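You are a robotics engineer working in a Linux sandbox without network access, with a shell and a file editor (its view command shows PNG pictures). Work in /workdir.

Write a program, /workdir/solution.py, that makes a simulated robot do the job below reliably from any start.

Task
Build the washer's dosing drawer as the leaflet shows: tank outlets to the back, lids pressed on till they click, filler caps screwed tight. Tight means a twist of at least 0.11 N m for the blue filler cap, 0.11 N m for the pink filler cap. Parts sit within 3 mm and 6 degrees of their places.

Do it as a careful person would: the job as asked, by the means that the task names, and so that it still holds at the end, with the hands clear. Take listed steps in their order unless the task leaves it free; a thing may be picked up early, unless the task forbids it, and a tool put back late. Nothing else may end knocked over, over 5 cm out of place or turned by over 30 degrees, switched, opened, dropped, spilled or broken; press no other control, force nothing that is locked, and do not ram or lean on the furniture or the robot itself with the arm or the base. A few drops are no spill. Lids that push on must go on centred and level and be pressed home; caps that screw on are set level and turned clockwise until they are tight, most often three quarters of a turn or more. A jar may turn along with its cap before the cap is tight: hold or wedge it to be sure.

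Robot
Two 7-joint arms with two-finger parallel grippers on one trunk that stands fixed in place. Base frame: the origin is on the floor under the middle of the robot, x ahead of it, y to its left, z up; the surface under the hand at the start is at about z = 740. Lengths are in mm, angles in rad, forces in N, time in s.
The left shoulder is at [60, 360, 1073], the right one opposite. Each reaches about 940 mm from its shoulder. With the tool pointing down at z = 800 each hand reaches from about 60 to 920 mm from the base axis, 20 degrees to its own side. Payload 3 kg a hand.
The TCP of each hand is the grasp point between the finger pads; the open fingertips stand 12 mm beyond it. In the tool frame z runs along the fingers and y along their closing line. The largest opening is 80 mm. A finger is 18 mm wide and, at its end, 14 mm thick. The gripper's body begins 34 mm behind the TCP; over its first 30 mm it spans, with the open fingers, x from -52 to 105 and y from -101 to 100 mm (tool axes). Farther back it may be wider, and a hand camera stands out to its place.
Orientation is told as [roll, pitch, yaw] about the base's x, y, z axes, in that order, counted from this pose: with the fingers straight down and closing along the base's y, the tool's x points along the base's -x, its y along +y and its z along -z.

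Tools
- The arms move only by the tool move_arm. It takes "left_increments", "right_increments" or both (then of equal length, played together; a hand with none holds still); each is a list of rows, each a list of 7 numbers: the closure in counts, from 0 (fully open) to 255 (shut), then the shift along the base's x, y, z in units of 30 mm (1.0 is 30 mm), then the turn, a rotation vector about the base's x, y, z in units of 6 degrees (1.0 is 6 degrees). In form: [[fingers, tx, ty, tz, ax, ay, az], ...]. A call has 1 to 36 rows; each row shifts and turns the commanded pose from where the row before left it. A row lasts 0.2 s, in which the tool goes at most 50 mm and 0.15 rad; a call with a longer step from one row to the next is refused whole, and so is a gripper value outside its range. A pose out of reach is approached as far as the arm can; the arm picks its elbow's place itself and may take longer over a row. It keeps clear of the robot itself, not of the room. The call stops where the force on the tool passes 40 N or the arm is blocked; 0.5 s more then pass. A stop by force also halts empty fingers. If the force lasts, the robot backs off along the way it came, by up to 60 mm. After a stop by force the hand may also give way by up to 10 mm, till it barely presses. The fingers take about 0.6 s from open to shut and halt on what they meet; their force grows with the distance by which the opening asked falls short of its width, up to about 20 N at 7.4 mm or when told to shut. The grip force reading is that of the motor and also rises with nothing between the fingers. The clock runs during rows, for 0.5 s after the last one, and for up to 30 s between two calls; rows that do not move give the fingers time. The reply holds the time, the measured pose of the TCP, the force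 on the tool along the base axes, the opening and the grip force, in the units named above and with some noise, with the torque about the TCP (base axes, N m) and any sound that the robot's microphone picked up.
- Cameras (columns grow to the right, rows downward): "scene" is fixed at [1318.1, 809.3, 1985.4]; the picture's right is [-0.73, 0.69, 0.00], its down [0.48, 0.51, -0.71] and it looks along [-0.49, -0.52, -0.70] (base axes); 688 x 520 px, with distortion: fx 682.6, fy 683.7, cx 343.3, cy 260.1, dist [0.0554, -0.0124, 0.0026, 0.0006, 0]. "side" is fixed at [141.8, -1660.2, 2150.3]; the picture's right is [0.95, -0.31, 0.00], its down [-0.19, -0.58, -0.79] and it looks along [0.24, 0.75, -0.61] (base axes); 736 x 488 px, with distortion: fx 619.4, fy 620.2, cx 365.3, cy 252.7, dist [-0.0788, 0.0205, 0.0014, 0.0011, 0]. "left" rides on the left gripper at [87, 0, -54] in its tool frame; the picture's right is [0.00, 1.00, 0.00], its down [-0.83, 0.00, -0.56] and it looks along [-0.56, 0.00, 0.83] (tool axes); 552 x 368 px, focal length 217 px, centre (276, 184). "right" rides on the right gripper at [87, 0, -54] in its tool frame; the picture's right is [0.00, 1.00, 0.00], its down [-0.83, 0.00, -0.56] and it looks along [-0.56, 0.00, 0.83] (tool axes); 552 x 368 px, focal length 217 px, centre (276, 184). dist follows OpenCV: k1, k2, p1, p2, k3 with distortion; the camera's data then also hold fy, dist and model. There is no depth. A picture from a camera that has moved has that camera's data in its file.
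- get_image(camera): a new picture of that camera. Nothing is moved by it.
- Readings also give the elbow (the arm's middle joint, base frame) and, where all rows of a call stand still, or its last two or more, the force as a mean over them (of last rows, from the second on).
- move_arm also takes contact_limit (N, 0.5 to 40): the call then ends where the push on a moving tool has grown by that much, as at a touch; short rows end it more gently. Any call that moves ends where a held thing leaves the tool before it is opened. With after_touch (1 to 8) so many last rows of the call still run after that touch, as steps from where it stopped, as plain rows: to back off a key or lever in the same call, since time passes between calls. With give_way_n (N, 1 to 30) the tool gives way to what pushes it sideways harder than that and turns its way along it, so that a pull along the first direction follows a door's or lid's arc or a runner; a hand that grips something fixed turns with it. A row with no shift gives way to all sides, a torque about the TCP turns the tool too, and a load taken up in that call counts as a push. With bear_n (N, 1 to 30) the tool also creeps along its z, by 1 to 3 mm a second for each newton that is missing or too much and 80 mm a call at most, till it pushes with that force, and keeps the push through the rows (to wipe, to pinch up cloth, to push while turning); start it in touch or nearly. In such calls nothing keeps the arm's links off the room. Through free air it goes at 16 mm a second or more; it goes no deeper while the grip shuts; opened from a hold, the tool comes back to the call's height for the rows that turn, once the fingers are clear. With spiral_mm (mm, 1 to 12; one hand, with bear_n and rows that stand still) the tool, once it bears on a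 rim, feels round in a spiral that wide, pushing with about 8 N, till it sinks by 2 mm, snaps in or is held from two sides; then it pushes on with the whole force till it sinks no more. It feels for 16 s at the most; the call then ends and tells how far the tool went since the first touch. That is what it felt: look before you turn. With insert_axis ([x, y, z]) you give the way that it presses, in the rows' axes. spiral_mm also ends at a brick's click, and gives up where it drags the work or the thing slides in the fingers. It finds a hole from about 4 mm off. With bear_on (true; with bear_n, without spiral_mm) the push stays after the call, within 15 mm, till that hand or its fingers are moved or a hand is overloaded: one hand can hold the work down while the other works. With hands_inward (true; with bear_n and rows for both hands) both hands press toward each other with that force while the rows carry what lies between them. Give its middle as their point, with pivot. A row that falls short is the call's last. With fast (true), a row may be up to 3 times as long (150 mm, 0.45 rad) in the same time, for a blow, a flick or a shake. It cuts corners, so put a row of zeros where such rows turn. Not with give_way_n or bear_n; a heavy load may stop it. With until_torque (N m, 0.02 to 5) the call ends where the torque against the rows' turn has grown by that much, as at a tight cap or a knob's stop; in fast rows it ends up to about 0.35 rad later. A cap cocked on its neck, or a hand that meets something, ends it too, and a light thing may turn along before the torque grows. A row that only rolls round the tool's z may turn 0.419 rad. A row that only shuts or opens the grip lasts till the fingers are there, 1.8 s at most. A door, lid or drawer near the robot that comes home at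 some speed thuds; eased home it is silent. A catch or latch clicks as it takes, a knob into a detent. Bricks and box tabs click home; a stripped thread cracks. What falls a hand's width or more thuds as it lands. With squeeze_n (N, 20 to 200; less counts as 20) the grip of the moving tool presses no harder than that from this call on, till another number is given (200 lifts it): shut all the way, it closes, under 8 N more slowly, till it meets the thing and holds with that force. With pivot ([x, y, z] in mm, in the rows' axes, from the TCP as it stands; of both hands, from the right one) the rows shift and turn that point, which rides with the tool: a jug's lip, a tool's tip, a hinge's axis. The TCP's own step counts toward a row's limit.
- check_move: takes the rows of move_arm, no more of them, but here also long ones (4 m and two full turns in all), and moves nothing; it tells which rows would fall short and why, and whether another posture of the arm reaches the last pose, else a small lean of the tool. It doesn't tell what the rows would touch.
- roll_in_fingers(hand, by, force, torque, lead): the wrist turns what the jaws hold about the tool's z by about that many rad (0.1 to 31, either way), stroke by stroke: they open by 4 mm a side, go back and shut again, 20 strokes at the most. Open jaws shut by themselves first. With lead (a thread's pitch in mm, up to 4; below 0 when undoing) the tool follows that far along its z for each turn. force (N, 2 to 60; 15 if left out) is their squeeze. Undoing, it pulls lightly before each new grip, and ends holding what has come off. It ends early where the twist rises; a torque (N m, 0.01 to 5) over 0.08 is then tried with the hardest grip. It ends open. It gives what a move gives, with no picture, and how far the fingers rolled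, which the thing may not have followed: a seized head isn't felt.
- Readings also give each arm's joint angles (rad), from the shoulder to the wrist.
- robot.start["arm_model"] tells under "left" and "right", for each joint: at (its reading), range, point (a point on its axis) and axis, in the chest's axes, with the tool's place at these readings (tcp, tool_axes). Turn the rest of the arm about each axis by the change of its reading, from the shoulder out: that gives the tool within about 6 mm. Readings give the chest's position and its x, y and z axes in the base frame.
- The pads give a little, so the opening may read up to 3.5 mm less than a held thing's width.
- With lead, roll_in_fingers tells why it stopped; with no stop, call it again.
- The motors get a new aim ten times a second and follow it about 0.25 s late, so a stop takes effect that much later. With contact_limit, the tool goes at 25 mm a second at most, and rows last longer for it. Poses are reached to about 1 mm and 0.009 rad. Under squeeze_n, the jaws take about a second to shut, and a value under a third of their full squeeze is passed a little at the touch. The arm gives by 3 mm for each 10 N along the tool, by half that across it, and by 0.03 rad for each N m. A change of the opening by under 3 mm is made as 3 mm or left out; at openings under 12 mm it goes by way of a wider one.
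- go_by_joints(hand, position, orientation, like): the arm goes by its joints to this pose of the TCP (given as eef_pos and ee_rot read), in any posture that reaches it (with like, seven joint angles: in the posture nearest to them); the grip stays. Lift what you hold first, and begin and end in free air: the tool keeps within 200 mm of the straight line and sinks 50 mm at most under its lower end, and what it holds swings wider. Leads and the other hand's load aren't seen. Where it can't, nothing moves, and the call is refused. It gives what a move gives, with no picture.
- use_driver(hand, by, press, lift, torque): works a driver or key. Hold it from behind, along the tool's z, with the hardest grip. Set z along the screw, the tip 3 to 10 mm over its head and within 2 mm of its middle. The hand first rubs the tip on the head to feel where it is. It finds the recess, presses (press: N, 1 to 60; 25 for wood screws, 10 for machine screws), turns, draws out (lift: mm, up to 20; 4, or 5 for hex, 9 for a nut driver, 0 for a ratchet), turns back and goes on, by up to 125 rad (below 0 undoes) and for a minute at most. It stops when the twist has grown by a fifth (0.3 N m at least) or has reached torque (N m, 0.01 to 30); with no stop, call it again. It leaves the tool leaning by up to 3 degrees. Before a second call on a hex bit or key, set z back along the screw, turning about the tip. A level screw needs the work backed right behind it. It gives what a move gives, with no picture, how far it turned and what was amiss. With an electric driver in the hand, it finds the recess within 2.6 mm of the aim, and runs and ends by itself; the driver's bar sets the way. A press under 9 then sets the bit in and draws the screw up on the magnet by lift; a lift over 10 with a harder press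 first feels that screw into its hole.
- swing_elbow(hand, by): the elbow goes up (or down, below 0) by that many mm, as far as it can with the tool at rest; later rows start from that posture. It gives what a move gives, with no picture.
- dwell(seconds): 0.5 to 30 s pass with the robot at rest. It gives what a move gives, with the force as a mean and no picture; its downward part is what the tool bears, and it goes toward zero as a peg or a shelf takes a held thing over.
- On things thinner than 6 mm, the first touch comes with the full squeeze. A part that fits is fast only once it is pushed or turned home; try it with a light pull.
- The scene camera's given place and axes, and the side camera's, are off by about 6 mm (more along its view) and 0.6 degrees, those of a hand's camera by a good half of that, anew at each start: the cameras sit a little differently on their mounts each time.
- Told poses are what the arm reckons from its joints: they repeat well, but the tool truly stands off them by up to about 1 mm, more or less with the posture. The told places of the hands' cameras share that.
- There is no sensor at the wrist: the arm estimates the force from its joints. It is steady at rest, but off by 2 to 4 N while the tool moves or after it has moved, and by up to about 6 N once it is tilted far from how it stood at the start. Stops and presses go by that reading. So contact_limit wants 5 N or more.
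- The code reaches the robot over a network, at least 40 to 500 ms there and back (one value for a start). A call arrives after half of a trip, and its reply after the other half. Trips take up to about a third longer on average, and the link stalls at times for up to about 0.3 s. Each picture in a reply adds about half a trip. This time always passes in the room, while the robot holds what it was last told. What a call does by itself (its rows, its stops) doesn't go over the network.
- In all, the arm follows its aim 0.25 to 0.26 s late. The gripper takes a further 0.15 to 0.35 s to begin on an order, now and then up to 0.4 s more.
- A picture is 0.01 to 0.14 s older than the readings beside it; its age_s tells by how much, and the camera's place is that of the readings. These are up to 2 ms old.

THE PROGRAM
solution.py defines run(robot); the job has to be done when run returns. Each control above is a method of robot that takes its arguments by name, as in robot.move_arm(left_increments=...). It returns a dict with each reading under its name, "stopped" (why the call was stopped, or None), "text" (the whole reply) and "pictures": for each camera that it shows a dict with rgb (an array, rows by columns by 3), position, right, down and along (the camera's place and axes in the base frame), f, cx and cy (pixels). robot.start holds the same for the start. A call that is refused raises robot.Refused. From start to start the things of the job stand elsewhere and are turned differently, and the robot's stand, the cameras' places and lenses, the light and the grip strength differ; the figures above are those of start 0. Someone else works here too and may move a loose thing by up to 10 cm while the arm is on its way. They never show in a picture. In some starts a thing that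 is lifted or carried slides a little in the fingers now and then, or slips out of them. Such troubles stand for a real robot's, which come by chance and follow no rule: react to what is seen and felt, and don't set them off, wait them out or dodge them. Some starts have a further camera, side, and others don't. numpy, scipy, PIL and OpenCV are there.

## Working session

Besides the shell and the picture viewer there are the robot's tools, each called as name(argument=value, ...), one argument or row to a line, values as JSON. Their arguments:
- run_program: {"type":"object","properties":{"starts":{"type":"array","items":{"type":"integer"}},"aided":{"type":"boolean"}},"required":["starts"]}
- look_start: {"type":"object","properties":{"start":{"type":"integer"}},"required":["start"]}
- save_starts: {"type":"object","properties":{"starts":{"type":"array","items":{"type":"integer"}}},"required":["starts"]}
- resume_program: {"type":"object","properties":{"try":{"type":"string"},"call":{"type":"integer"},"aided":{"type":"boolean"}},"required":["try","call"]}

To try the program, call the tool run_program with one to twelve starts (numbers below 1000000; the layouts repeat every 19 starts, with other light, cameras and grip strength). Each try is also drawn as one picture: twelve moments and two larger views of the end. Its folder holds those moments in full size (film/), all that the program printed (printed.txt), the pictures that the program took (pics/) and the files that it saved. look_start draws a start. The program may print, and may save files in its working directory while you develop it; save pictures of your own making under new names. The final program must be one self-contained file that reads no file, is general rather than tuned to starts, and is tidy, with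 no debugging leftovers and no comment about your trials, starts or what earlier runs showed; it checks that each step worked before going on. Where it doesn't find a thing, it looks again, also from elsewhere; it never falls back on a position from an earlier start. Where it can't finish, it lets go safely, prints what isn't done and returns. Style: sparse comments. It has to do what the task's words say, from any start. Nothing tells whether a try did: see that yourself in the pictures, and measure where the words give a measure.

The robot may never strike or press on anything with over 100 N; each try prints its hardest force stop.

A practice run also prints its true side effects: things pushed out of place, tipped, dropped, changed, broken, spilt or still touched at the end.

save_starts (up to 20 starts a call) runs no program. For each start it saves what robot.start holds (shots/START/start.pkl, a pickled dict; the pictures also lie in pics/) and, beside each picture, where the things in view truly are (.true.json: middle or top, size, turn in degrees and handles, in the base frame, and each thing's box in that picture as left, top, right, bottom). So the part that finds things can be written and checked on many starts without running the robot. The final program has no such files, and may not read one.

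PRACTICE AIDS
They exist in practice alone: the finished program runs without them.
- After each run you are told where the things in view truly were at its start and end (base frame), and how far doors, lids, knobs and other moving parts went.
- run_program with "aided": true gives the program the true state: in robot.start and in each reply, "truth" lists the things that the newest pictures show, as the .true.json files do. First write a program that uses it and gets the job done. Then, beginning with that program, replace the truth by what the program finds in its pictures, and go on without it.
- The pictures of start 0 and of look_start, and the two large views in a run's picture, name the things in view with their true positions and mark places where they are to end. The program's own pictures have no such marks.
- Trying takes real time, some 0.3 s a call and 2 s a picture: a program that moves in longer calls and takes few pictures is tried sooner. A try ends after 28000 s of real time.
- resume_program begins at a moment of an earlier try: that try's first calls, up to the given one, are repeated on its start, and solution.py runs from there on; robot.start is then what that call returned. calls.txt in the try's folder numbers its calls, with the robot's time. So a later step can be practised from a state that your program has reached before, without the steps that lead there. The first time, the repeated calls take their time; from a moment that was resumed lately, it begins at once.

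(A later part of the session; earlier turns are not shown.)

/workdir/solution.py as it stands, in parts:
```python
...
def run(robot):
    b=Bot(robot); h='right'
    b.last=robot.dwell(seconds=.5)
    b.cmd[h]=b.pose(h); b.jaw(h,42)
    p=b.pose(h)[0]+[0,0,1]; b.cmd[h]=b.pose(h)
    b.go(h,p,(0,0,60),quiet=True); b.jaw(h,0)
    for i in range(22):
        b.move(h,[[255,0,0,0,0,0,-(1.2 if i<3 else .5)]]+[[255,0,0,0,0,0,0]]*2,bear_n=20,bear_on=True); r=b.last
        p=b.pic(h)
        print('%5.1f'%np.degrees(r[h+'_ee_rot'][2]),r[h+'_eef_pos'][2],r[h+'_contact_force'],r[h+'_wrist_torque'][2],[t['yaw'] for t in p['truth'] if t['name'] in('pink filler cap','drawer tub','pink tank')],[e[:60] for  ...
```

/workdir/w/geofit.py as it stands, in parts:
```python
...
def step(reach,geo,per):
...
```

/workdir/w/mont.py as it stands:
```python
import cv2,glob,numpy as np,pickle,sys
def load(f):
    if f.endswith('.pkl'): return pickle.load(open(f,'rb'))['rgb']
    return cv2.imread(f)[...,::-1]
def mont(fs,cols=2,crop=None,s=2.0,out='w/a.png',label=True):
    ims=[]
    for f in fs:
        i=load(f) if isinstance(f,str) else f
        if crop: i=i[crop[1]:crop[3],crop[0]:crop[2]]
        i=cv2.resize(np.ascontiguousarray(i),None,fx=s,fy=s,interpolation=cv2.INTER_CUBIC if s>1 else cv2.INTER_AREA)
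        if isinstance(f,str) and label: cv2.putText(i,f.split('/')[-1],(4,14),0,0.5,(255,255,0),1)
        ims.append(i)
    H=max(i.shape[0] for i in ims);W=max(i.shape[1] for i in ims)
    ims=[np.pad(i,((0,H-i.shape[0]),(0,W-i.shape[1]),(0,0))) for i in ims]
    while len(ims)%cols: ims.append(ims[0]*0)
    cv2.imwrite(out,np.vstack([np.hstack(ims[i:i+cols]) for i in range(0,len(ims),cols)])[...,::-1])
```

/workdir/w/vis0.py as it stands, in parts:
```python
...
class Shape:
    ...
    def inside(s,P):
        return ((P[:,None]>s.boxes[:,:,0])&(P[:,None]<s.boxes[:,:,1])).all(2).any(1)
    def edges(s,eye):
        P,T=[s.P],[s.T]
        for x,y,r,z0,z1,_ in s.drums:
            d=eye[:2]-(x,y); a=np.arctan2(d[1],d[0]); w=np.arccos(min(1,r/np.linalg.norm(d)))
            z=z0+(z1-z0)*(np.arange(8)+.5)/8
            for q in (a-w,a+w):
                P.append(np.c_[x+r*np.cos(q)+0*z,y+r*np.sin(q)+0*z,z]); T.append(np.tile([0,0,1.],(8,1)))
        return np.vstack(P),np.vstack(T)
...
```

View /workdir/start0/pics/000_scene.png

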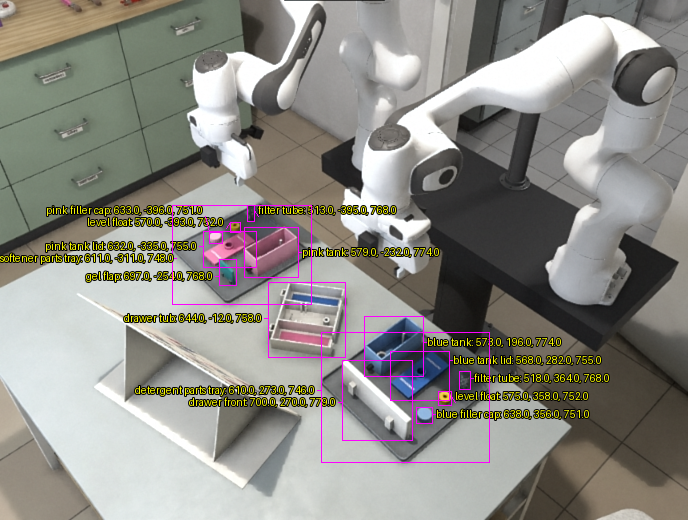

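```bash
cd /workdir; cat shots/0/pics/*scene*.true.json | head -c 1500; echo; ls shots/0 shots/0/pics; python3 -c "
import pickle
s=pickle.load(open('shots/0/start.pkl','rb'))
print(s.keys()); print(s['pictures'].keys()); print({k:(v if k!='rgb' else v.shape) for k,v in s['pictures']['left'].items()}); print(s['arm_model'])
import glob
G,I,mount,own=pickle.load(open('w/geofit.pkl','rb'))
for n in G: print(n,{a:round(float(b),2) for a,b in G[n].items()})
"
```

```text
{"time_s": 0.0, "things": [{"name": "drawer tub", "centre": [644.0, -12.0, 758.0], "size": [184.0, 151.0, 36.0], "yaw": 37.0, "tilt": 0, "foot_top_z": [740.0, 776.0], "box": [268, 282, 345, 357]}, {"name": "blue tank", "centre": [573.0, 196.0, 774.0], "size": [54.0, 145.0, 60.0], "yaw": -92.0, "tilt": 0, "foot_top_z": [744.0, 804.0], "box": [364, 316, 423, 376]}, {"name": "filter tube", "centre": [518.0, 364.0, 768.0], "size": [16.0, 16.0, 48.0], "yaw": -92.0, "tilt": 0, "foot_top_z": [744.0, 792.0], "box": [459, 371, 470, 389]}, {"name": "level float", "centre": [575.0, 358.0, 752.0], "size": [26.0, 25.0, 16.0], "yaw": -92.0, "tilt": 0, "foot_top_z": [744.0, 760.0], "box": [438, 391, 451, 405]}, {"name": "pink tank", "centre": [579.0, -232.0, 774.0], "size": [54.0, 145.0, 60.0], "yaw": -92.0, "tilt": 0, "foot_top_z": [744.0, 804.0], "box": [244, 227, 298, 277]}, {"name": "filter tube", "centre": [513.0, -395.0, 768.0], "size": [16.0, 16.0, 48.0], "yaw": -92.0, "tilt": 0, "foot_top_z": [744.0, 792.0], "box": [247, 205, 254, 221]}, {"name": "level float", "centre": [570.0, -393.0, 752.0], "size": [26.0, 25.0, 16.0], "yaw": -92.0, "tilt": 0, "foot_top_z": [744.0, 760.0], "box": [230, 222, 240, 232]}, {"name": "gel flap", "centre": [697.0, -254.0, 768.0], "size": [59.0, 6.0, 48.0], "yaw": -92.0, "tilt": 0, "foot_top_z":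 [744.0, 792.0], "box": [219, 259, 236, 285]}, {"name": "drawer front", "centre": [700.0, 270.0, 779.0], "size": [196.0, 36.0, 70.0], "yaw": -92.0, "tilt": 0, "fo
shots/0:
pics
start.pkl

shots/0/pics:
000_left.json
000_left.png
000_left.true.json
000_right.json
000_right.png
000_right.true.json
000_scene.json
000_scene.png
000_scene.true.json
000_side.json
000_side.png
000_side.true.json
dict_keys(['stopped', 'text', 't', 'left_eef_pos', 'left_ee_rot', 'left_contact_force', 'left_wrist_torque', 'left_opening', 'left_gripper_force', 'left_joint angles', 'left_elbow', 'right_eef_pos', 'right_ee_rot', 'right_contact_force', 'right_wrist_torque', 'right_opening', 'right_gripper_force', 'right_joint angles', 'right_elbow', 'chest position', 'chest axes', 'pictures', 'arm_model'])
dict_keys(['scene', 'right', 'left', 'side'])
{'position': array([ 517.4,  178.2, 1116.1]), 'right': array([-1.6e-03,  1.0e+00,  5.0e-04]), 'down': array([0.8272, 0.0011, 0.5619]), 'along': array([ 0.5619,  0.0013, -0.8272]), 'f': 217.2, 'cx': 276.0, 'cy': 184.0, 'age_s': 0.022, 'rgb': (368, 552, 3)}
{'left': {'at': [0.21188, 0.0836, 0.11327, 1.98741, -0.0103, 1.07076, 0.33039], 'range': [[-2.86234, 2.86234], [-1.72788, 1.72788], [-2.86234, 2.86234], [0.10472, 3.03687], [-2.86234, 2.86234], [-0.57596, 3.12414], [-3.64774, 2.07694]], 'point': [[60.0, 360.0, 0.0], [60.0, 360.0, 0.0], [85.8, 354.5, 314.9], [163.7, 328.1, 308.1], [520.2, 206.9, 196.5], [520.2, 206.9, 196.5], [603.5, 178.4, 89.5]], 'axis': [[0.0, 0.0, -1.0], [0.2104, 0.9776, 0.0], [-0.0816, 0.0176, -0.9965], [0.3192, 0.9476, -0.0094], [-0.8304, 0.2845, 0.4791], [0.3239, 0.9461, -0.0003], [-0.0003, 0.0005, 1.0]], 'slides': [False, False, False, False, False, False, False], 'tcp': [603.5, 178.3, -10.5], 'tool_axes': [[-1.0, -0.0005, -0.0003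], [-0.0005, 1.0, -0.0005], [0.0003, -0.0005, -1.0]]}, 'right': {'at': [0.0672, 0.1131, 0.03002, 2.07083, -0.00332, 0.95766, 0.09844], 'range': [[-2.86234, 2.86234], [-1.72788, 1.72788], [-2.86234, 2.86234], [0.10472, 3.03687], [-2.86234, 2.86234], [-0.57596, 3.12414], [-3.64774, 2.07694]], 'point': [[60.0, -360.0, 0.0], [60.0, -360.0, 0.0], [95.6, -357.6, 314.0], [177.2, -349.6, 304.7], [537.0, -314.1, 151.2], [537.0, -314.1, 151.2], [624.5, -305.3, 44.2]], 'axis': [[0.0, 0.0, 1.0], [-0.0672, 0.9977, 0.0], [0.1126, 0.0076, 0.9936], [-0.0969, 0.9953, 0.0034], [0.8139, 0.0812, -0.5753], [-0.0988, 0.9951, 0.0007], [0.0, 0.0007, -1.0]], 'slides': [False, False, False, False, False, False, False], 'tcp': [624.5, -305.3, -55.8], 'tool_axes': [[-1.0, -0.0005, 0.0], [-0.0005, 1.0, 0.0007], [0.0, 0.0007, -1.0]]}}
tub {'D': 69.15, 't': 3.65, 'floor': 5.56, 'n0': 53.0, 'n1': 68.73, 'd0': 29.85, 'd1': 33.29, 'rx': 23.85, 'r0': -26.48, 'r1': -22.35, 'r2': -15.56, 'r3': -11.38, 'rh': 34.11, 's0': 44.78, 's1': 48.43, 's2': 63.23, 's3': 66.88, 'sy0': -80.67, 'sy1': -76.82, 'sh': 34.02, 'py': 41.8, 'pr': 7.97, 'ph': 21.04, 'pi': 3.86, 'l0': 38.71, 'l1': 82.98, 'ly': 57.69}
tank {'W': 26.99, 'D': 65.06, 'H': 59.83, 't': 2.87, 'floor': 3.98, 'ry': -32.08, 'rr': 3.07, 'rh': 50.78, 'sy': 36.09, 'sr': 12.04, 'sh': 23.07, 'si': 8.37}
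lid {'W': 27.0, 'D': 65.09, 'z0': 3.21, 'z1': 13.61, 'r': 11.97, 'h': 22.29, 'ri': 8.94}
cap {'r': 15.99, 'h': 12.35}
float {'r': 13.07, 'h': 14.13, 'ri': 3.64}
tube {'r': 7.87, 'h': 46.36}
flap {'W': 29.49, 'D': 3.03, 'H': 47.94}
front {'W': 97.47, 'D': 6.93, 'H': 67.6, 'hx': 44.83, 'hy': -17.67, 'h0': -3.9, 'h1': 12.63, 'k0': 49.35, 'k1': 63.43, 'ky0': 12.09, 'ky1': 18.17, 'kz0': 11.16, 'kz1': 37.88, 'kz2': 40.25}
```

```bash
cd /workdir; python3 -c "
import json,glob,pickle,numpy as np
for k in range(19):
    s=pickle.load(open(f'shots/{k}/start.pkl','rb'))
    th={}
    for f in glob.glob(f'shots/{k}/pics/*.true.json'):
        j=json.load(open(f))
        L=j if isinstance(j,list) else j.get('things',j)
        for t in L:
            th[(t['name'],tuple(np.round(t.get('centre',t.get('middle',t.get('top'))))))]=t
    o=[]
    for (n,c),t in sorted(th.items()):
        o.append('%s(%d,%d,%d)'%(''.join(w[0] for w in n.split())+n.split()[-1][1:3],c[0],c[1],t.get('turn',t.get('turn_deg',t.get('yaw',0))) or 0))
    print(k,np.round(s['left_eef_pos']).astype(int),np.round(s['right_eef_pos']).astype(int),' '.join(o))
"
```

```text
0 [ 604  178 1062] [ 624 -305 1017] bfcap(638,356,-92) btan(573,196,-92) btlid(568,282,-92) dptra(610,273,-92) dfro(700,270,-92) dtub(644,-12,37) ftub(513,-395,-92) ftub(518,364,-92) gfla(697,-254,-92) lflo(570,-393,-92) lflo(575,358,-92) pfcap(633,-396,-92) ptan(579,-232,-92) ptlid(632,-335,89) sptra(611,-311,-92)
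1 [ 533  190 1039] [ 657 -210 1039] bfcap(750,414,-90) btan(690,252,-90) btlid(701,342,-105) dptra(725,330,-90) dfro(815,330,-90) dtub(747,24,82) ftub(630,418,-90) ftub(656,-368,-83) gfla(815,-200,-83) lflo(687,414,-90) lflo(712,-357,-83) pfcap(774,-350,-83) ptan(696,-196,-83) ptlid(699,-282,-83) sptra(740,-270,-83)
2 [ 621  273 1060] [ 560 -203 1080] bfcap(720,408,-80) btan(691,238,-80) btlid(668,321,-80) dptra(711,321,-80) dfro(799,337,-80) dtub(792,6,153) ftub(602,390,-80) ftub(617,-349,-92) gfla(802,-209,-92) lflo(658,396,-80) lflo(674,-347,-92) pfcap(753,-349,-29) ptan(684,-186,-92) ptlid(673,-271,-92) sptra(716,-265,-92)
3 [ 589  212 1078] [ 548 -246  988] bfcap(730,410,-83) btan(690,242,-83) btlid(673,326,-83) dptra(715,323,-83) dfro(805,334,-83) dtub(759,37,-49) ftub(610,400,-83) ftub(630,-358,-90) gfla(809,-210,-90) lflo(667,402,-83) lflo(687,-354,-90) pfcap(750,-354,-90) ptan(690,-192,-90) ptlid(683,-278,-90) sptra(725,-270,-90)
4 [612 284 987] [ 604 -156 1057] bfcap(754,464,-90) btan(694,302,-90) btlid(687,388,-90) dptra(729,380,-90) dfro(819,380,-90) dtub(735,112,-32) ftub(634,468,-90) ftub(635,-305,-86) gfla(803,-145,-86) lflo(676,-285,93) lflo(691,464,-90) pfcap(738,-283,-105) ptan(684,-135,-86) ptlid(682,-221,-86) sptra(724,-210,-86)
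5 [ 664  216 1093] [ 568 -294 1038] bfcap(768,324,-72) btan(760,152,-72) btlid(727,232,-72) dptra(770,237,-72) dfro(855,264,-72) dtub(834,-64,150) ftub(652,292,-72) ftub(672,-455,-89) gfla(848,-305,-89) lflo(708,305,-72) lflo(729,-451,-89) pfcap(787,-435,-24) ptan(730,-289,-89) ptlid(724,-375,-89) sptra(766,-366,-89)
6 [ 665  121 1035] [ 506 -270  995] bfcap(674,324,-79) btan(647,153,-79) btlid(623,236,-79) dptra(666,237,-79) dfro(754,254,-79) dtub(703,-103,-164) ftub(555,304,-79) ftub(580,-458,-90) gfla(758,-310,-90) lflo(612,312,-79) lflo(637,-454,-90) pfcap(700,-454,-90) ptan(640,-292,-90) ptlid(633,-378,-90) sptra(675,-370,-90)
7 [549 249 996] [ 534 -266  998] bfcap(698,346,-96) btan(622,192,-96) btlid(624,278,-96) dptra(665,266,-96) dfro(754,256,-96) dtub(652,-11,75) ftub(579,363,-96) ftub(604,-405,-85) gfla(768,-241,-85) lflo(635,353,-96) lflo(660,-396,-85) pfcap(723,-390,-85) ptan(648,-234,-85) ptlid(649,-321,-85) sptra(690,-309,-85)
8 [ 618  295 1074] [ 528 -154 1037] bfcap(825,482,-73) btan(814,310,-73) btlid(782,390,-73) dptra(825,394,-73) dfro(911,420,-73) dtub(781,113,93) ftub(709,-309,-80) ftub(709,451,-73) gfla(858,-131,-80) lflo(764,464,-73) lflo(765,-294,-80) pfcap(827,-283,-80) ptan(739,-134,-80) ptlid(747,-220,-80) sptra(787,-205,-80)
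9 [ 608  279 1009] [ 605 -254 1001] bfcap(717,345,-100) btan(631,195,-100) btlid(638,281,-100) dptra(678,266,-100) dfro(767,251,-100) dtub(659,-44,-172) ftub(563,-400,-93) ftub(600,369,-100) gfla(747,-260,-93) lflo(620,-398,-93) lflo(655,356,-100) pfcap(683,-401,-93) ptan(630,-237,-93) ptlid(619,-322,-93) sptra(661,-316,-93)
10 [ 517  290 1029] [ 522 -157 1090] bfcap(766,408,-83) btan(726,240,-83) btlid(709,324,-83) dptra(751,321,-83) dfro(841,332,-83) dtub(729,17,60) ftub(623,-355,-91) ftub(647,398,-83) gfla(803,-210,-91) lflo(673,-358,-167) lflo(704,400,-83) pfcap(727,-347,-8) ptan(685,-190,-91) ptlid(677,-276,-91) sptra(719,-268,-91)
11 [ 608  172 1033] [ 479 -258 1060] bfcap(723,304,-90) btan(665,142,-90) btlid(657,228,-90) dptra(699,220,-90) dfro(789,221,-90) dtub(687,-83,-1) ftub(578,-457,-89) ftub(603,307,-90) gfla(754,-305,-89) lflo(635,-452,-89) lflo(660,304,-90) pfcap(698,-450,-89) ptan(635,-290,-89) ptlid(630,-376,-89) sptra(672,-367,-89)
12 [ 598  220 1087] [ 552 -310  995] bfcap(665,382,-71) btan(661,209,-71) btlid(626,288,-71) dptra(669,294,-71) dfro(754,324,-71) dtub(664,1,157) ftub(520,-412,-86) ftub(550,347,-71) gfla(689,-253,-86) lflo(577,-404,-86) lflo(605,361,-71) pfcap(661,-399,133) ptan(570,-242,-86) ptlid(568,-329,-86) sptra(609,-318,-86)
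13 [ 569  286 1070] [ 573 -188 1047] bfcap(663,417,-88) btan(608,253,-88) btlid(598,339,-88) dptra(640,332,-88) dfro(730,335,-88) dtub(613,14,-142) ftub(530,-358,-90) ftub(543,417,-88) gfla(709,-210,-90) lflo(587,-354,-90) lflo(600,415,-88) pfcap(650,-354,-90) ptan(590,-192,-90) ptlid(615,-293,-95) sptra(625,-270,-90)
14 [ 540  120 1046] [ 521 -422 1058] bfcap(716,269,-86) btan(667,103,-86) btlid(654,189,-86) dptra(697,184,-86) dfro(786,190,-86) dtub(668,-111,152) ftub(593,-501,-92) ftub(596,265,-86) gfla(777,-359,-92) lflo(650,-499,-92) lflo(653,265,-86) pfcap(700,-503,-78) ptan(659,-337,-92) ptlid(649,-423,-92) sptra(691,-417,-92)
15 [ 536  288 1029] [ 587 -183 1052] bfcap(729,411,-77) btan(708,240,-77) btlid(681,322,-77) dptra(724,324,-77) dfro(811,344,-77) dtub(724,11,-147) ftub(608,-347,-94) ftub(611,387,-77) gfla(797,-212,-94) lflo(665,-347,-94) lflo(668,397,-77) pfcap(761,-346,-63) ptan(680,-186,-94) ptlid(667,-271,-94) sptra(709,-266,-94)
16 [ 529  107 1071] [ 526 -254 1088] bfcap(697,293,-100) btan(610,144,-100) btlid(618,230,-100) dptra(658,215,-100) dfro(747,199,-100) dtub(736,-69,26) ftub(580,-458,-90) ftub(580,318,-100) gfla(759,-310,-90) lflo(635,304,-100) lflo(637,-454,-90) pfcap(700,-454,-90) ptan(640,-292,-90) ptlid(633,-378,-90) sptra(675,-370,-90)
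17 [ 593  256 1039] [ 505 -216  987] bfcap(750,447,-92) btan(684,288,-92) btlid(680,374,-92) dptra(722,364,-92) dfro(811,360,-92) dtub(775,57,32) ftub(620,-300,-91) ftub(630,456,-92) gfla(801,-155,-91) lflo(677,-297,-91) lflo(687,450,-92) pfcap(744,-287,-118) ptan(683,-135,-91) ptlid(674,-221,-91) sptra(716,-214,-91)
18 [ 529  154 1016] [ 447 -362 1026] bfcap(728,262,-83) btan(690,94,-83) btlid(671,178,-83) dptra(714,176,-83) dfro(803,187,-83) dtub(706,-158,97) ftub(608,250,-83) ftub(637,-500,-91) gfla(818,-355,-91) lflo(665,254,-83) lflo(694,-497,-91) pfcap(757,-498,-91) ptan(700,-335,-91) ptlid(691,-421,-91) sptra(734,-413,-91)
```

```bash
cd /workdir; python3 -c "
import sys; sys.path.insert(0,'w')
from mont import mont
fs=[f'shots/{k}/pics/000_{h}.png' for k in (1,2,5,8,10,14) for h in ('left','right')]
mont(fs,3,None,1.0,'w/a.png',False)
"; ls runs/007_start0 | head -100 | tr '\n' ' '
```

```text
btank_-182_-20.pkl btank_-182_30.pkl btank_-2_-20.pkl btank_-2_30.pkl btank_-92_-20.pkl btank_-92_30.pkl btank_60_-20.pkl btank_60_30.pkl calls.txt film film.png flap_-2_-20.pkl flap_-2_40.pkl flap_-47_-20.pkl flap_-47_40.pkl flap_133_-20.pkl flap_133_40.pkl flap_178_-20.pkl flap_178_40.pkl flap_43_-20.pkl flap_43_40.pkl flap_88_-20.pkl flap_88_40.pkl front_-137_-20.pkl front_-137_50.pkl front_-182_-20.pkl front_-182_50.pkl front_-2_-20.pkl front_-2_50.pkl front_-47_-20.pkl front_-47_50.pkl front_-92_-20.pkl front_-92_50.pkl front_43_-20.pkl front_43_50.pkl ltub_-143_-15.pkl ltub_-143_45.pkl ltub_-53_-15.pkl ltub_-53_45.pkl ltub_37_-15.pkl ltub_37_45.pkl pics printed.txt small_-2_-20.pkl small_-2_40.pkl small_-47_-20.pkl small_-47_40.pkl small_133_-20.pkl small_133_40.pkl small_178_-20.pkl small_178_40.pkl small_43_-20.pkl small_43_40.pkl small_88_-20.pkl small_88_40.pkl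 solution.py tank_-2_-20.pkl tank_-2_30.pkl tank_-47_-20.pkl tank_-47_30.pkl tank_133_-20.pkl tank_133_30.pkl tank_178_-20.pkl tank_178_30.pkl tank_43_-20.pkl tank_43_30.pkl tank_88_-20.pkl tank_88_30.pkl tub_-10_-15.pkl tub_-10_45.pkl tub_-53_-15.pkl tub_-53_45.pkl tub_127_-15.pkl tub_127_45.pkl tub_170_-15.pkl tub_170_45.pkl tub_37_-15.pkl tub_37_45.pkl tub_80_-15.pkl tub_80_45.pkl 
```

View /workdir/w/a.png

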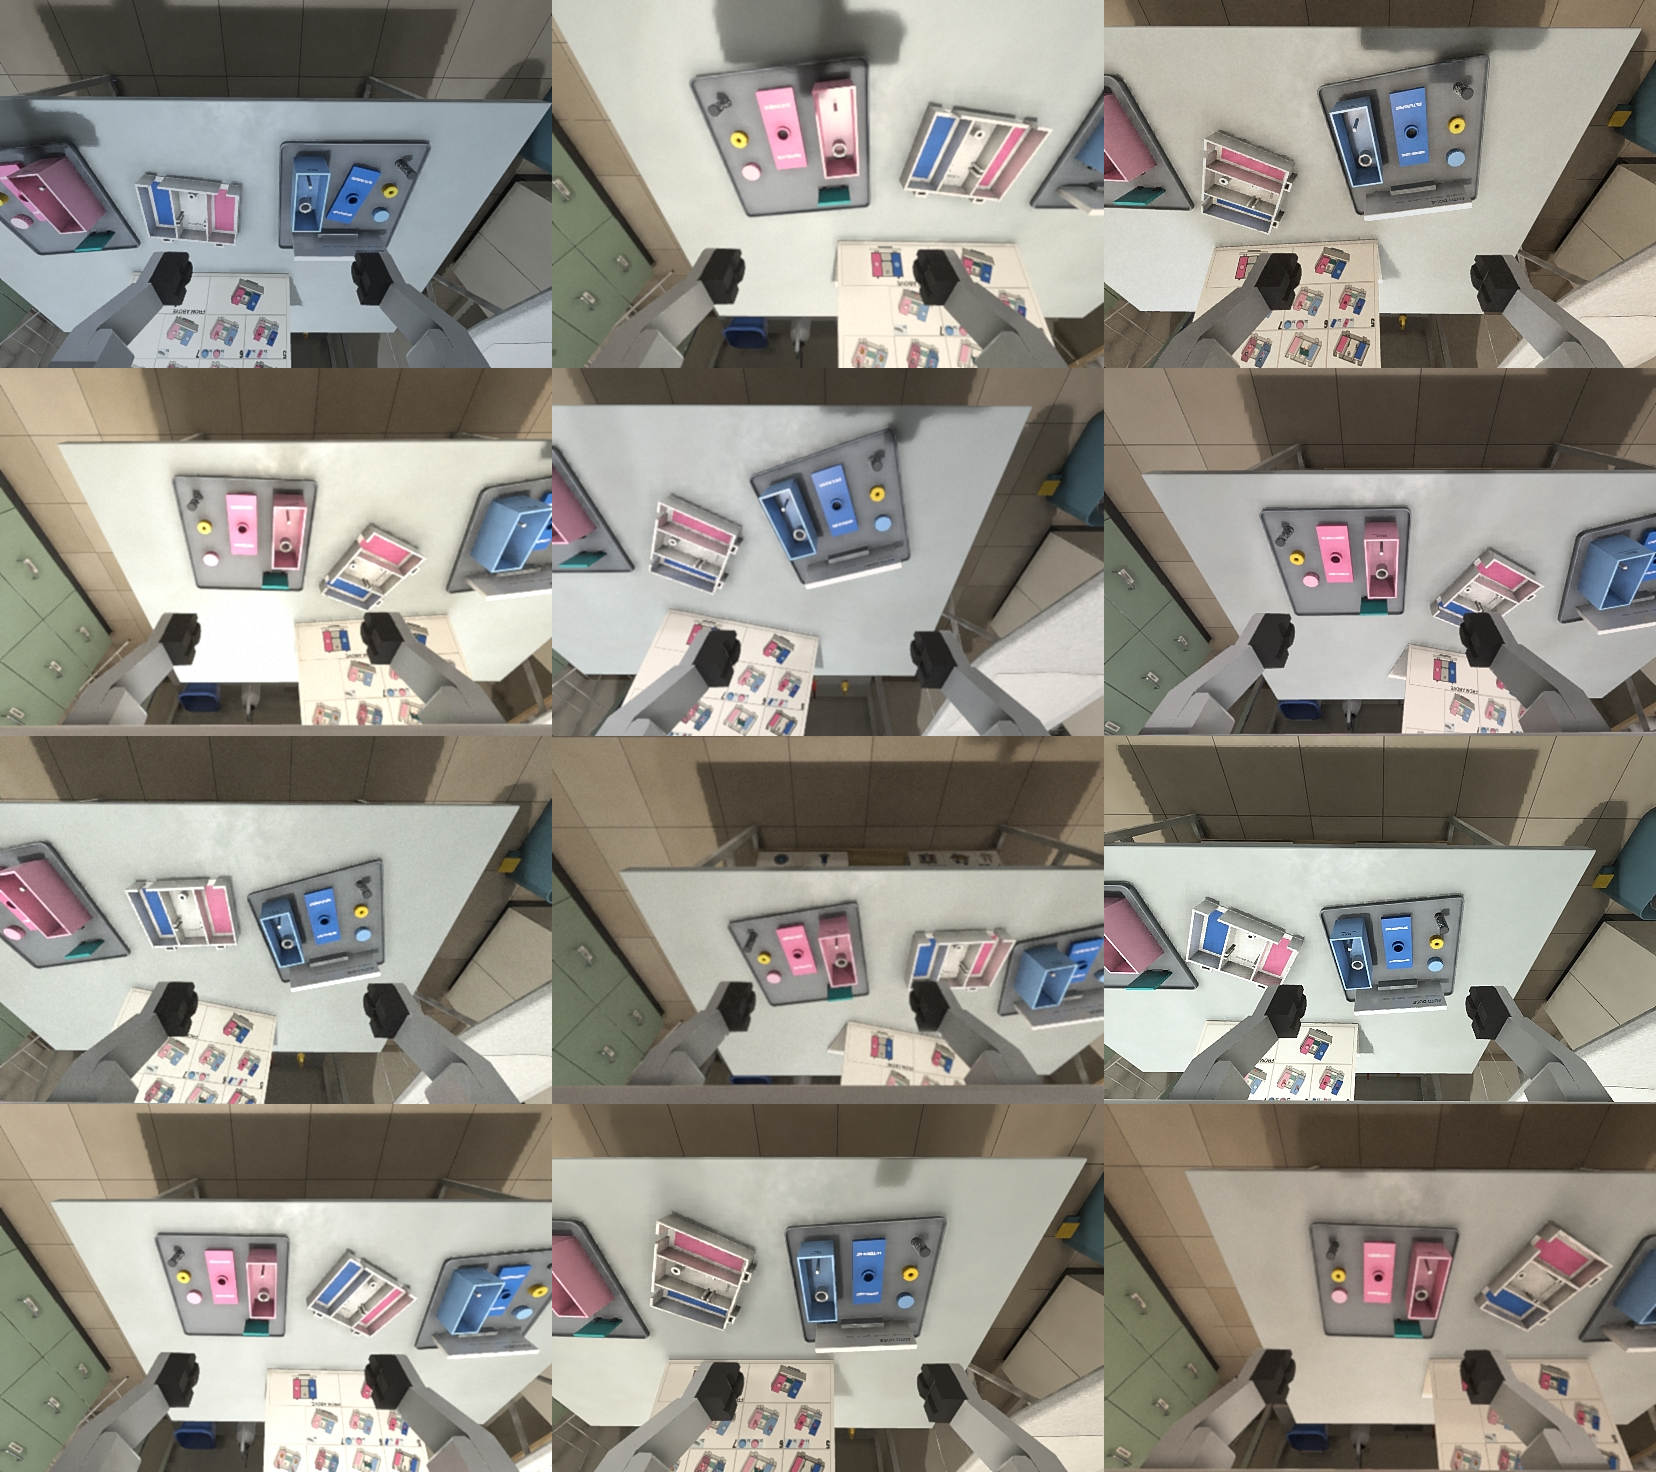

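```bash
mkdir -p /workdir/w/src; cd /workdir; cat > w/src/a_model.py <<'EOF'
"""Builds the washer's dosing drawer with two arms, guided by the hand cameras.

Lengths are in mm and angles in degrees. A pose is a 4 x 4 matrix. A part's frame has its origin
in the middle of its underside, x across and y to the back. A hand's frame has its origin at the
TCP, y along the closing line and z up the fingers.
"""
import itertools

import cv2
import numpy as np
from numpy.linalg import inv, norm
from scipy.spatial.transform import Rotation

TABLE = 740.0
TRAY = TABLE + 4


class Trouble(Exception):
    """A step went wrong and may be tried again."""


def frame(x=0.0, y=0.0, z=0.0, yaw=0.0, pitch=0.0, roll=0.0):
    pose = np.eye(4)
    pose[:3, :3] = Rotation.from_euler('xyz', [roll, pitch, yaw], degrees=True).as_matrix()
    pose[:3, 3] = x, y, z
    return pose


def twist(step):
    pose = frame(*step[:3])
    pose[:3, :3] = Rotation.from_rotvec(step[3:], degrees=True).as_matrix()
    return pose


def untwist(pose):
    return np.r_[pose[:3, 3], Rotation.from_matrix(pose[:3, :3]).as_rotvec(degrees=True)]


def carry(pose, points):
    return points @ pose[:3, :3].T + pose[:3, 3]


def heading(pose):
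    return np.degrees(np.arctan2(pose[1, 0] - pose[0, 1], pose[0, 0] + pose[1, 1]))


def wrap(angle, middle=0.0):
    return (angle - middle + 180) % 360 - 180 + middle


def ramp(value, low, high):
    return np.clip((value - low) / (high - low), 0, 1)


def spread(low, high, gap):
    count = max(1, round((high - low) / gap))
    return low + (high - low) * (np.arange(count) + 0.5) / count


# ---------------------------------------------------------------- shapes

PALE, DARK, BLUE, PINK, YELLOW, TEAL, ANY = range(7)


class Shape:
    """Boxes (x0, x1, y0, y1, z0, z1, colour) and upright drums (x, y, r, bore, z0, z1, colour)."""

    def __init__(self, boxes=(), drums=(), turns=1):
        self.boxes = np.array(boxes, float).reshape(-1, 7)
        self.drums = np.array(drums, float).reshape(-1, 7)
        self.spans = np.sort(self.boxes[:, :6].reshape(-1, 3, 2))
        self.turns = turns
        self.points = self.skin = None

    def sampled(self):
        if self.points is None:
            self.points, self.tangents = self._edges()
            self.skin, self.normals, self.colours = self._skin()
            self.radius = norm(self.skin[:, :2], axis=1).max()
            self.height = self.points[:, 2].max()
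        return self

    def _edges(self):
        points, tangents = [np.zeros((0, 3))], [np.zeros((0, 3))]
        for span, a in itertools.product(self.spans, range(3)):
            along, u, v = np.roll(np.eye(3), -a, axis=0)
            for i, j in itertools.product(span[(a + 1) % 3], span[(a + 2) % 3]):
                line = np.outer(spread(*span[a], 2.5), along) + i * u + j * v
                filled = sum(self.distance(line + 0.1 * (p * u + q * v)) <= 0
                             for p in (-1, 1) for q in (-1, 1))
                points.append(line[filled % 2 == 1])
                tangents.append(np.tile(along, (len(points[-1]), 1)))
        for x, y, r, bore, z0, z1, _ in self.drums:
            for size, z in itertools.product({r, bore} - {0}, (z0, z1)):
                a = spread(0, 2 * np.pi, 1.7 / size)
                points.append(np.c_[x + size * np.cos(a), y + size * np.sin(a), z + 0 * a])
                tangents.append(np.c_[-np.sin(a), np.cos(a), 0 * a])
        return np.vstack(points), np.vstack(tangents)

    def _skin(self):
        patches = []
        for span, colour in zip(self.spans, self.boxes[:, 6]):
            for a, side in itertools.product(range(3), (0, 1)):
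                axes = [[span[b, side]] if b == a else spread(*span[b], 6) for b in range(3)]
                grid = np.array(list(itertools.product(*axes)))
                patches.append((grid, np.eye(3)[a] * (2 * side - 1), colour))
        for x, y, r, bore, z0, z1, colour in self.drums:
            a = spread(0, 2 * np.pi, min(0.5, 4 / r))
            out = np.c_[np.cos(a), np.sin(a), 0 * a]
            patches += [((x, y, z) + r * out, out, colour) for z in spread(z0, z1, 5)]
            for size in spread(bore, r, 4):
                patches += [((x, y, z0) + size * out, (0, 0, -1), colour),
                            ((x, y, z1) + size * out, (0, 0, 1), colour)]
        rows = np.vstack([np.c_[p, np.broadcast_to(n, p.shape), np.full(len(p), c)] for p, n, c in patches])
        rows = rows[self.distance(rows[:, :3] + 0.1 * rows[:, 3:6]) > 0]
        return rows[:, :3], rows[:, 3:6], rows[:, 6].astype(int)

    def distance(self, points):
        """How far each point lies outside the shape; below zero inside."""
        gaps = [np.full(len(points), np.inf)]
        outs = [np.maximum(span[:, 0] - points, points - span[:, 1]) for span in self.spans]
        for x, y, r, bore, z0, z1, _ in self.drums:
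            out = norm(points[:, :2] - (x, y), axis=1)
            outs.append(np.c_[np.maximum(out - r, bore - out if bore else -r),
                              np.maximum(z0 - points[:, 2], points[:, 2] - z1)])
        gaps += [norm(out.clip(0), axis=1) + out.max(1).clip(None, 0) for out in outs]
        return np.min(gaps, axis=0)

    def outline(self, eye):
        """Edge points and their tangents, with the flanks of the drums as seen from the eye."""
        points, tangents = [self.sampled().points], [self.tangents]
        for x, y, r, _, z0, z1, _ in self.drums:
            way = eye[:2] - (x, y)
            half = np.arccos(r / max(r, norm(way)))
            z = spread(z0, z1, 2)
            for a in np.arctan2(way[1], way[0]) + np.array([-half, half]):
                points.append(np.c_[x + r * np.cos(a) + 0 * z, y + r * np.sin(a) + 0 * z, z])
                tangents.append(np.tile([0, 0, 1.0], (len(z), 1)))
        return np.vstack(points), np.vstack(tangents)

    def hides(self, points, eye, grow=-0.15):
        ray = eye - points
        ray[np.abs(ray) < 1e-9] = 1e-9
        hit = np.zeros(len(points), bool)
        for span in self.spans:
            a, b = (span[:, 0] - grow - points) / ray, (span[:, 1] + grow - points) / ray
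            hit |= np.minimum(a, b).max(1).clip(0) < np.maximum(a, b).min(1).clip(None, 1)
        for x, y, r, bore, z0, z1, _ in self.drums:
            a, b = (z0 - grow - points[:, 2]) / ray[:, 2], (z1 + grow - points[:, 2]) / ray[:, 2]
            first, last = np.minimum(a, b).clip(0), np.maximum(a, b).clip(None, 1)
            start, way = points[:, :2] - (x, y), ray[:, :2]
            nearest = np.clip(-(start * way).sum(1) / (way * way).sum(1), first, last)
            out = [norm(start + way * t[:, None], axis=1) for t in (nearest, first, last)]
            hit |= (first < last) & (out[0] < r + grow) & (np.maximum(out[1], out[2]) > bore - grow - (bore == 0))
        return hit


def pair(*boxes):
    return [b for box in boxes for b in (box, (-box[0], -box[1], *box[2:]))]


def joined(members):
    boxes = [b + np.r_[np.repeat(at, 2), 0] for shape, at in members for b in shape.boxes]
    drums = [d + (at[0], at[1], 0, 0, at[2], at[2], 0) for shape, at in members for d in shape.drums]
    return Shape(boxes, drums)


def tank_shape(colour):
    return Shape([(-27, 27, -65, 65, 0, 4, colour), (-24.3, 24.3, -65, -62.3, 4, 60, colour),
                  (-24.3, 24.3, 62.3, 65, 4, 60, colour), *pair((24.3, 27, -65, 65, 4, 60, colour)),
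                  (-5.5, 5.5, 65, 80, 6, 16, ANY)],
                 [(0, -32, 3, 0, 4, 51, ANY), (0, 36, 12, 8.4, 4, 23, ANY)])


def lid_shape(colour):
    return Shape([(-27, 27, -65, 65, 3.6, 13.6, colour)], [(0, 0, 12, 9, 13.6, 22.6, ANY)], turns=2)


def cap_shape(colour):
    return Shape(drums=[(0, 0, 16, 0, 0, 12.8, colour)], turns=0)


def finger_shape(opening):
    y = opening / 2
    return Shape([(-x, x, s * y, s * (y + thick), z0, z1, ANY) for s in (-1, 1)
                  for x, thick, z0, z1 in ((9, 14, -12, 6), (10, 19, 6, 14), (11, 26, 14, 34))])


TUB = Shape([(-92, 92, -69, 69, 0, 5, PALE), (-88.6, 88.6, -69, -65.6, 5, 36, PALE),
             (-53, 53, 65.6, 69, 5, 36, PALE),
             *pair((88.6, 92, -69, 69, 5, 36, PALE), (30, 33.2, -65.6, 65.6, 5, 36, PALE),
                   (69, 88.6, 65.6, 69, 5, 36, PALE), (24, 30, -26.4, -22.5, 5, 34, PALE),
                   (24, 30, -15.5, -11.5, 5, 34, PALE), (45, 48.4, -77, -69, 0, 34, PALE),
                   (63.4, 67, -77, -69, 0, 34, PALE), (45, 67, -80.6, -77, 0, 34, PALE)),
             (-83, -38.7, -57.7, 57.7, 5, 5.4, BLUE), (38.7, 83, -57.7, 57.7, 5, 5.4, PINK)],
            [(0, 42, 8, 4, 5, 21, PALE)])
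FLAP = Shape([(-29.5, 29.5, -3, 3, 0, 48, TEAL)], turns=2)
FLOAT = Shape(drums=[(0, 0, 13, 3.7, 0, 14.6, YELLOW)], turns=0)
TUBE = Shape(drums=[(0, 0, 8, 0, 0, 47, DARK)], turns=0)
FRONT = Shape([(-97.7, 97.7, -7, 7, 0, 68, PALE), (-45, 45, -17.7, -7, 0, 12.6, PALE),
               *pair((49.2, 63.2, 7, 18.2, 35, 40, PALE), (49.2, 63.2, 12, 18.2, 11, 35, PALE))])
PALM = Shape([(-105, 52, -101, 101, 34, 110, ANY)])
EOF
cat > w/devlib.py <<'EOF'
import sys,glob,json,pickle,time,numpy as np,cv2
sys.path.insert(0,'/workdir/w')
from mont import mont
np.set_printoptions(suppress=True,precision=2,linewidth=200)
def source(): return '\n\n'.join(open(f).read() for f in sorted(glob.glob('/workdir/w/src/[a-z]_*.py')))
for f in sorted(glob.glob('/workdir/w/src/[a-z]_*.py')): exec(compile(open(f).read(),f,'exec'))
SH={'drawer tub':(TUB,5.8),'blue tank':(tank_shape(BLUE),-7.5),'pink tank':(tank_shape(PINK),-7.5),'blue tank lid':(lid_shape(BLUE),0),'pink tank lid':(lid_shape(PINK),0),
 'blue filler cap':(cap_shape(BLUE),0),'pink filler cap':(cap_shape(PINK),0),'level float':(FLOAT,0),'filter tube':(TUBE,0),'gel flap':(FLAP,0),'drawer front':(FRONT,-.3)}
def truepose(t):
    return frame(*t['centre'][:2],t['foot_top_z'][0],t['yaw'])@frame(0,SH[t['name']][1])
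def truths(k):
    th={}
    for f in glob.glob(f'/workdir/shots/{k}/pics/*.true.json'):
        for t in json.load(open(f))['things']:
            if t['name'] in SH: th[t['name'],tuple(t['centre'])]=t
    return [(t['name'],SH[t['name']][0],truepose(t)) for t in th.values()]
def draw(v,items,k=2,col=(0,255,0)):
    im=cv2.resize(v.rgb,None,fx=k,fy=k,interpolation=cv2.INTER_CUBIC)
    for sh,T in items:
        P,uv,n=v.edges(sh,T,[o for o in items if o[1] is not T])
        for u in (uv+.5)*k-.5: im[int(round(u[1])),int(round(u[0]))]=col; im[int(round(u[1])),int(round(u[0]))+1]=col
    return im
EOF
cat > /tmp/col.py <<'EOF'
exec(open('/workdir/w/devlib.py').read())
out={}
for k in range(19):
    s=pickle.load(open(f'shots/{k}/start.pkl','rb')); th=truths(k)
    for h in ('left','right'):
        p=s['pictures'][h]; im=cv2.GaussianBlur(p['rgb'].astype(np.float32),(0,0),.8)
        L=np.log(im+12); ch=np.dstack([L[...,0]-L[...,1],L[...,2]-L[...,1]])
        ok=(im.max(2)<245)&(im.min(2)>90)
        cast=np.median(ch[ok],axis=0)
        for r in (.12,.06,.04): cast=ch[ok&(norm(ch-cast,axis=2)<r)].mean(0)
        C=frame(*p['position']); C[:3,:3]=np.column_stack([p['right'],p['down'],p['along']])
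        for n,sh,T in th:
            if n=='drawer tub' or (T[1,3]>0)!=(h=='left'): continue
            sh.sampled(); M=inv(C)@T; eye=inv(M)[:3,3]; i=~sh.hides(sh.skin,eye)&(sh.colours!=ANY); X=carry(M,sh.skin[i]); uv=(X[:,:2]/X[:,2:]*p['f']+(p['cx'],p['cy'])).astype(int)
            uv=uv[(uv>0).all(1)&(uv[:,1]<240)&(uv[:,0]<552)]
            if len(uv)<10: continue
            c=ch[uv[:,1],uv[:,0]]-cast; a=np.c_[c[:,0]-c[:,1]/2,c[:,1]*.866]; m=np.median(a,0)
            out.setdefault(n,[]).append((np.degrees(np.arctan2(m[1],m[0])),norm(m),np.median(im[uv[:,1],uv[:,0]].mean(1))/np.median(im[ok].mean(1))))
        out.setdefault('cast',[]).append((*cast,np.median(im[ok].mean(1))))
for n,v in out.items(): print(n,len(v),np.percentile(v,[0,10,50,90,100],axis=0).T.round(2).tolist())
EOF
python3 /tmp/col.py; grep -o '"name": "[a-z]* parts tray[^}]*' shots/0/pics/000_scene.true.json
```

```text
blue tank 19 [[143.26, 145.73, 147.06, 148.51, 150.87], [0.22, 0.29, 0.34, 0.39, 0.41], [0.43, 0.48, 0.57, 0.74, 0.96]]
filter tube 38 [[105.81, 117.12, 127.74, 136.33, 139.86], [0.03, 0.03, 0.04, 0.06, 0.1], [0.26, 0.41, 0.5, 0.66, 0.77]]
level float 38 [[-60.51, -57.32, -53.63, -50.74, -48.7], [0.36, 0.53, 0.71, 0.92, 1.01], [0.39, 0.68, 0.8, 1.04, 1.17]]
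drawer front 18 [[103.25, 121.37, 127.04, 131.8, 136.3], [0.02, 0.03, 0.04, 0.05, 0.07], [0.48, 0.5, 0.61, 0.67, 0.73]]
blue tank lid 19 [[141.72, 143.12, 146.71, 148.46, 149.48], [0.44, 0.5, 0.63, 0.73, 0.76], [0.36, 0.61, 0.76, 0.84, 0.85]]
blue filler cap 19 [[148.55, 149.26, 150.76, 157.34, 162.92], [0.23, 0.27, 0.33, 0.35, 0.37], [0.86, 0.99, 1.07, 1.18, 1.24]]
cast 38 [[-0.14, -0.05, 0.01, 0.04, 0.07], [-0.09, -0.07, -0.04, 0.01, 0.06], [132.64, 160.25, 180.12, 193.99, 200.14]]
pink tank 19 [[19.82, 21.15, 22.64, 26.1, 28.0], [0.15, 0.18, 0.24, 0.29, 0.3], [0.61, 0.65, 0.88, 0.99, 1.19]]
gel flap 15 [[30.47, 171.12, 176.52, 177.04, 177.79], [0.19, 0.36, 0.57, 0.64, 0.67], [0.3, 0.31, 0.36, 0.42, 1.02]]
pink tank lid 19 [[27.85, 28.84, 33.12, 43.35, 55.37], [0.2, 0.25, 0.31, 0.39, 0.41], [0.93, 1.04, 1.12, 1.32, 1.38]]
pink filler cap 18 [[23.1, 29.88, 41.87, 106.85, 124.03], [0.06, 0.07, 0.13, 0.17, 0.19], [0.83, 1.14, 1.25, 1.41, 1.49]]
"name": "softener parts tray", "centre": [611.0, -311.0, 748.0], "size": [260.0, 270.0, 16.0], "yaw": -92.0, "tilt": 0, "foot_top_z": [740.0, 756.0], "box": [172, 205, 311, 304]
"name": "detergent parts tray", "centre": [610.0, 273.0, 746.0], "size": [260.0, 270.0, 13.0], "yaw": -92.0, "tilt": 0, "foot_top_z": [740.0, 753.0], "box": [321, 332, 489, 462]
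```

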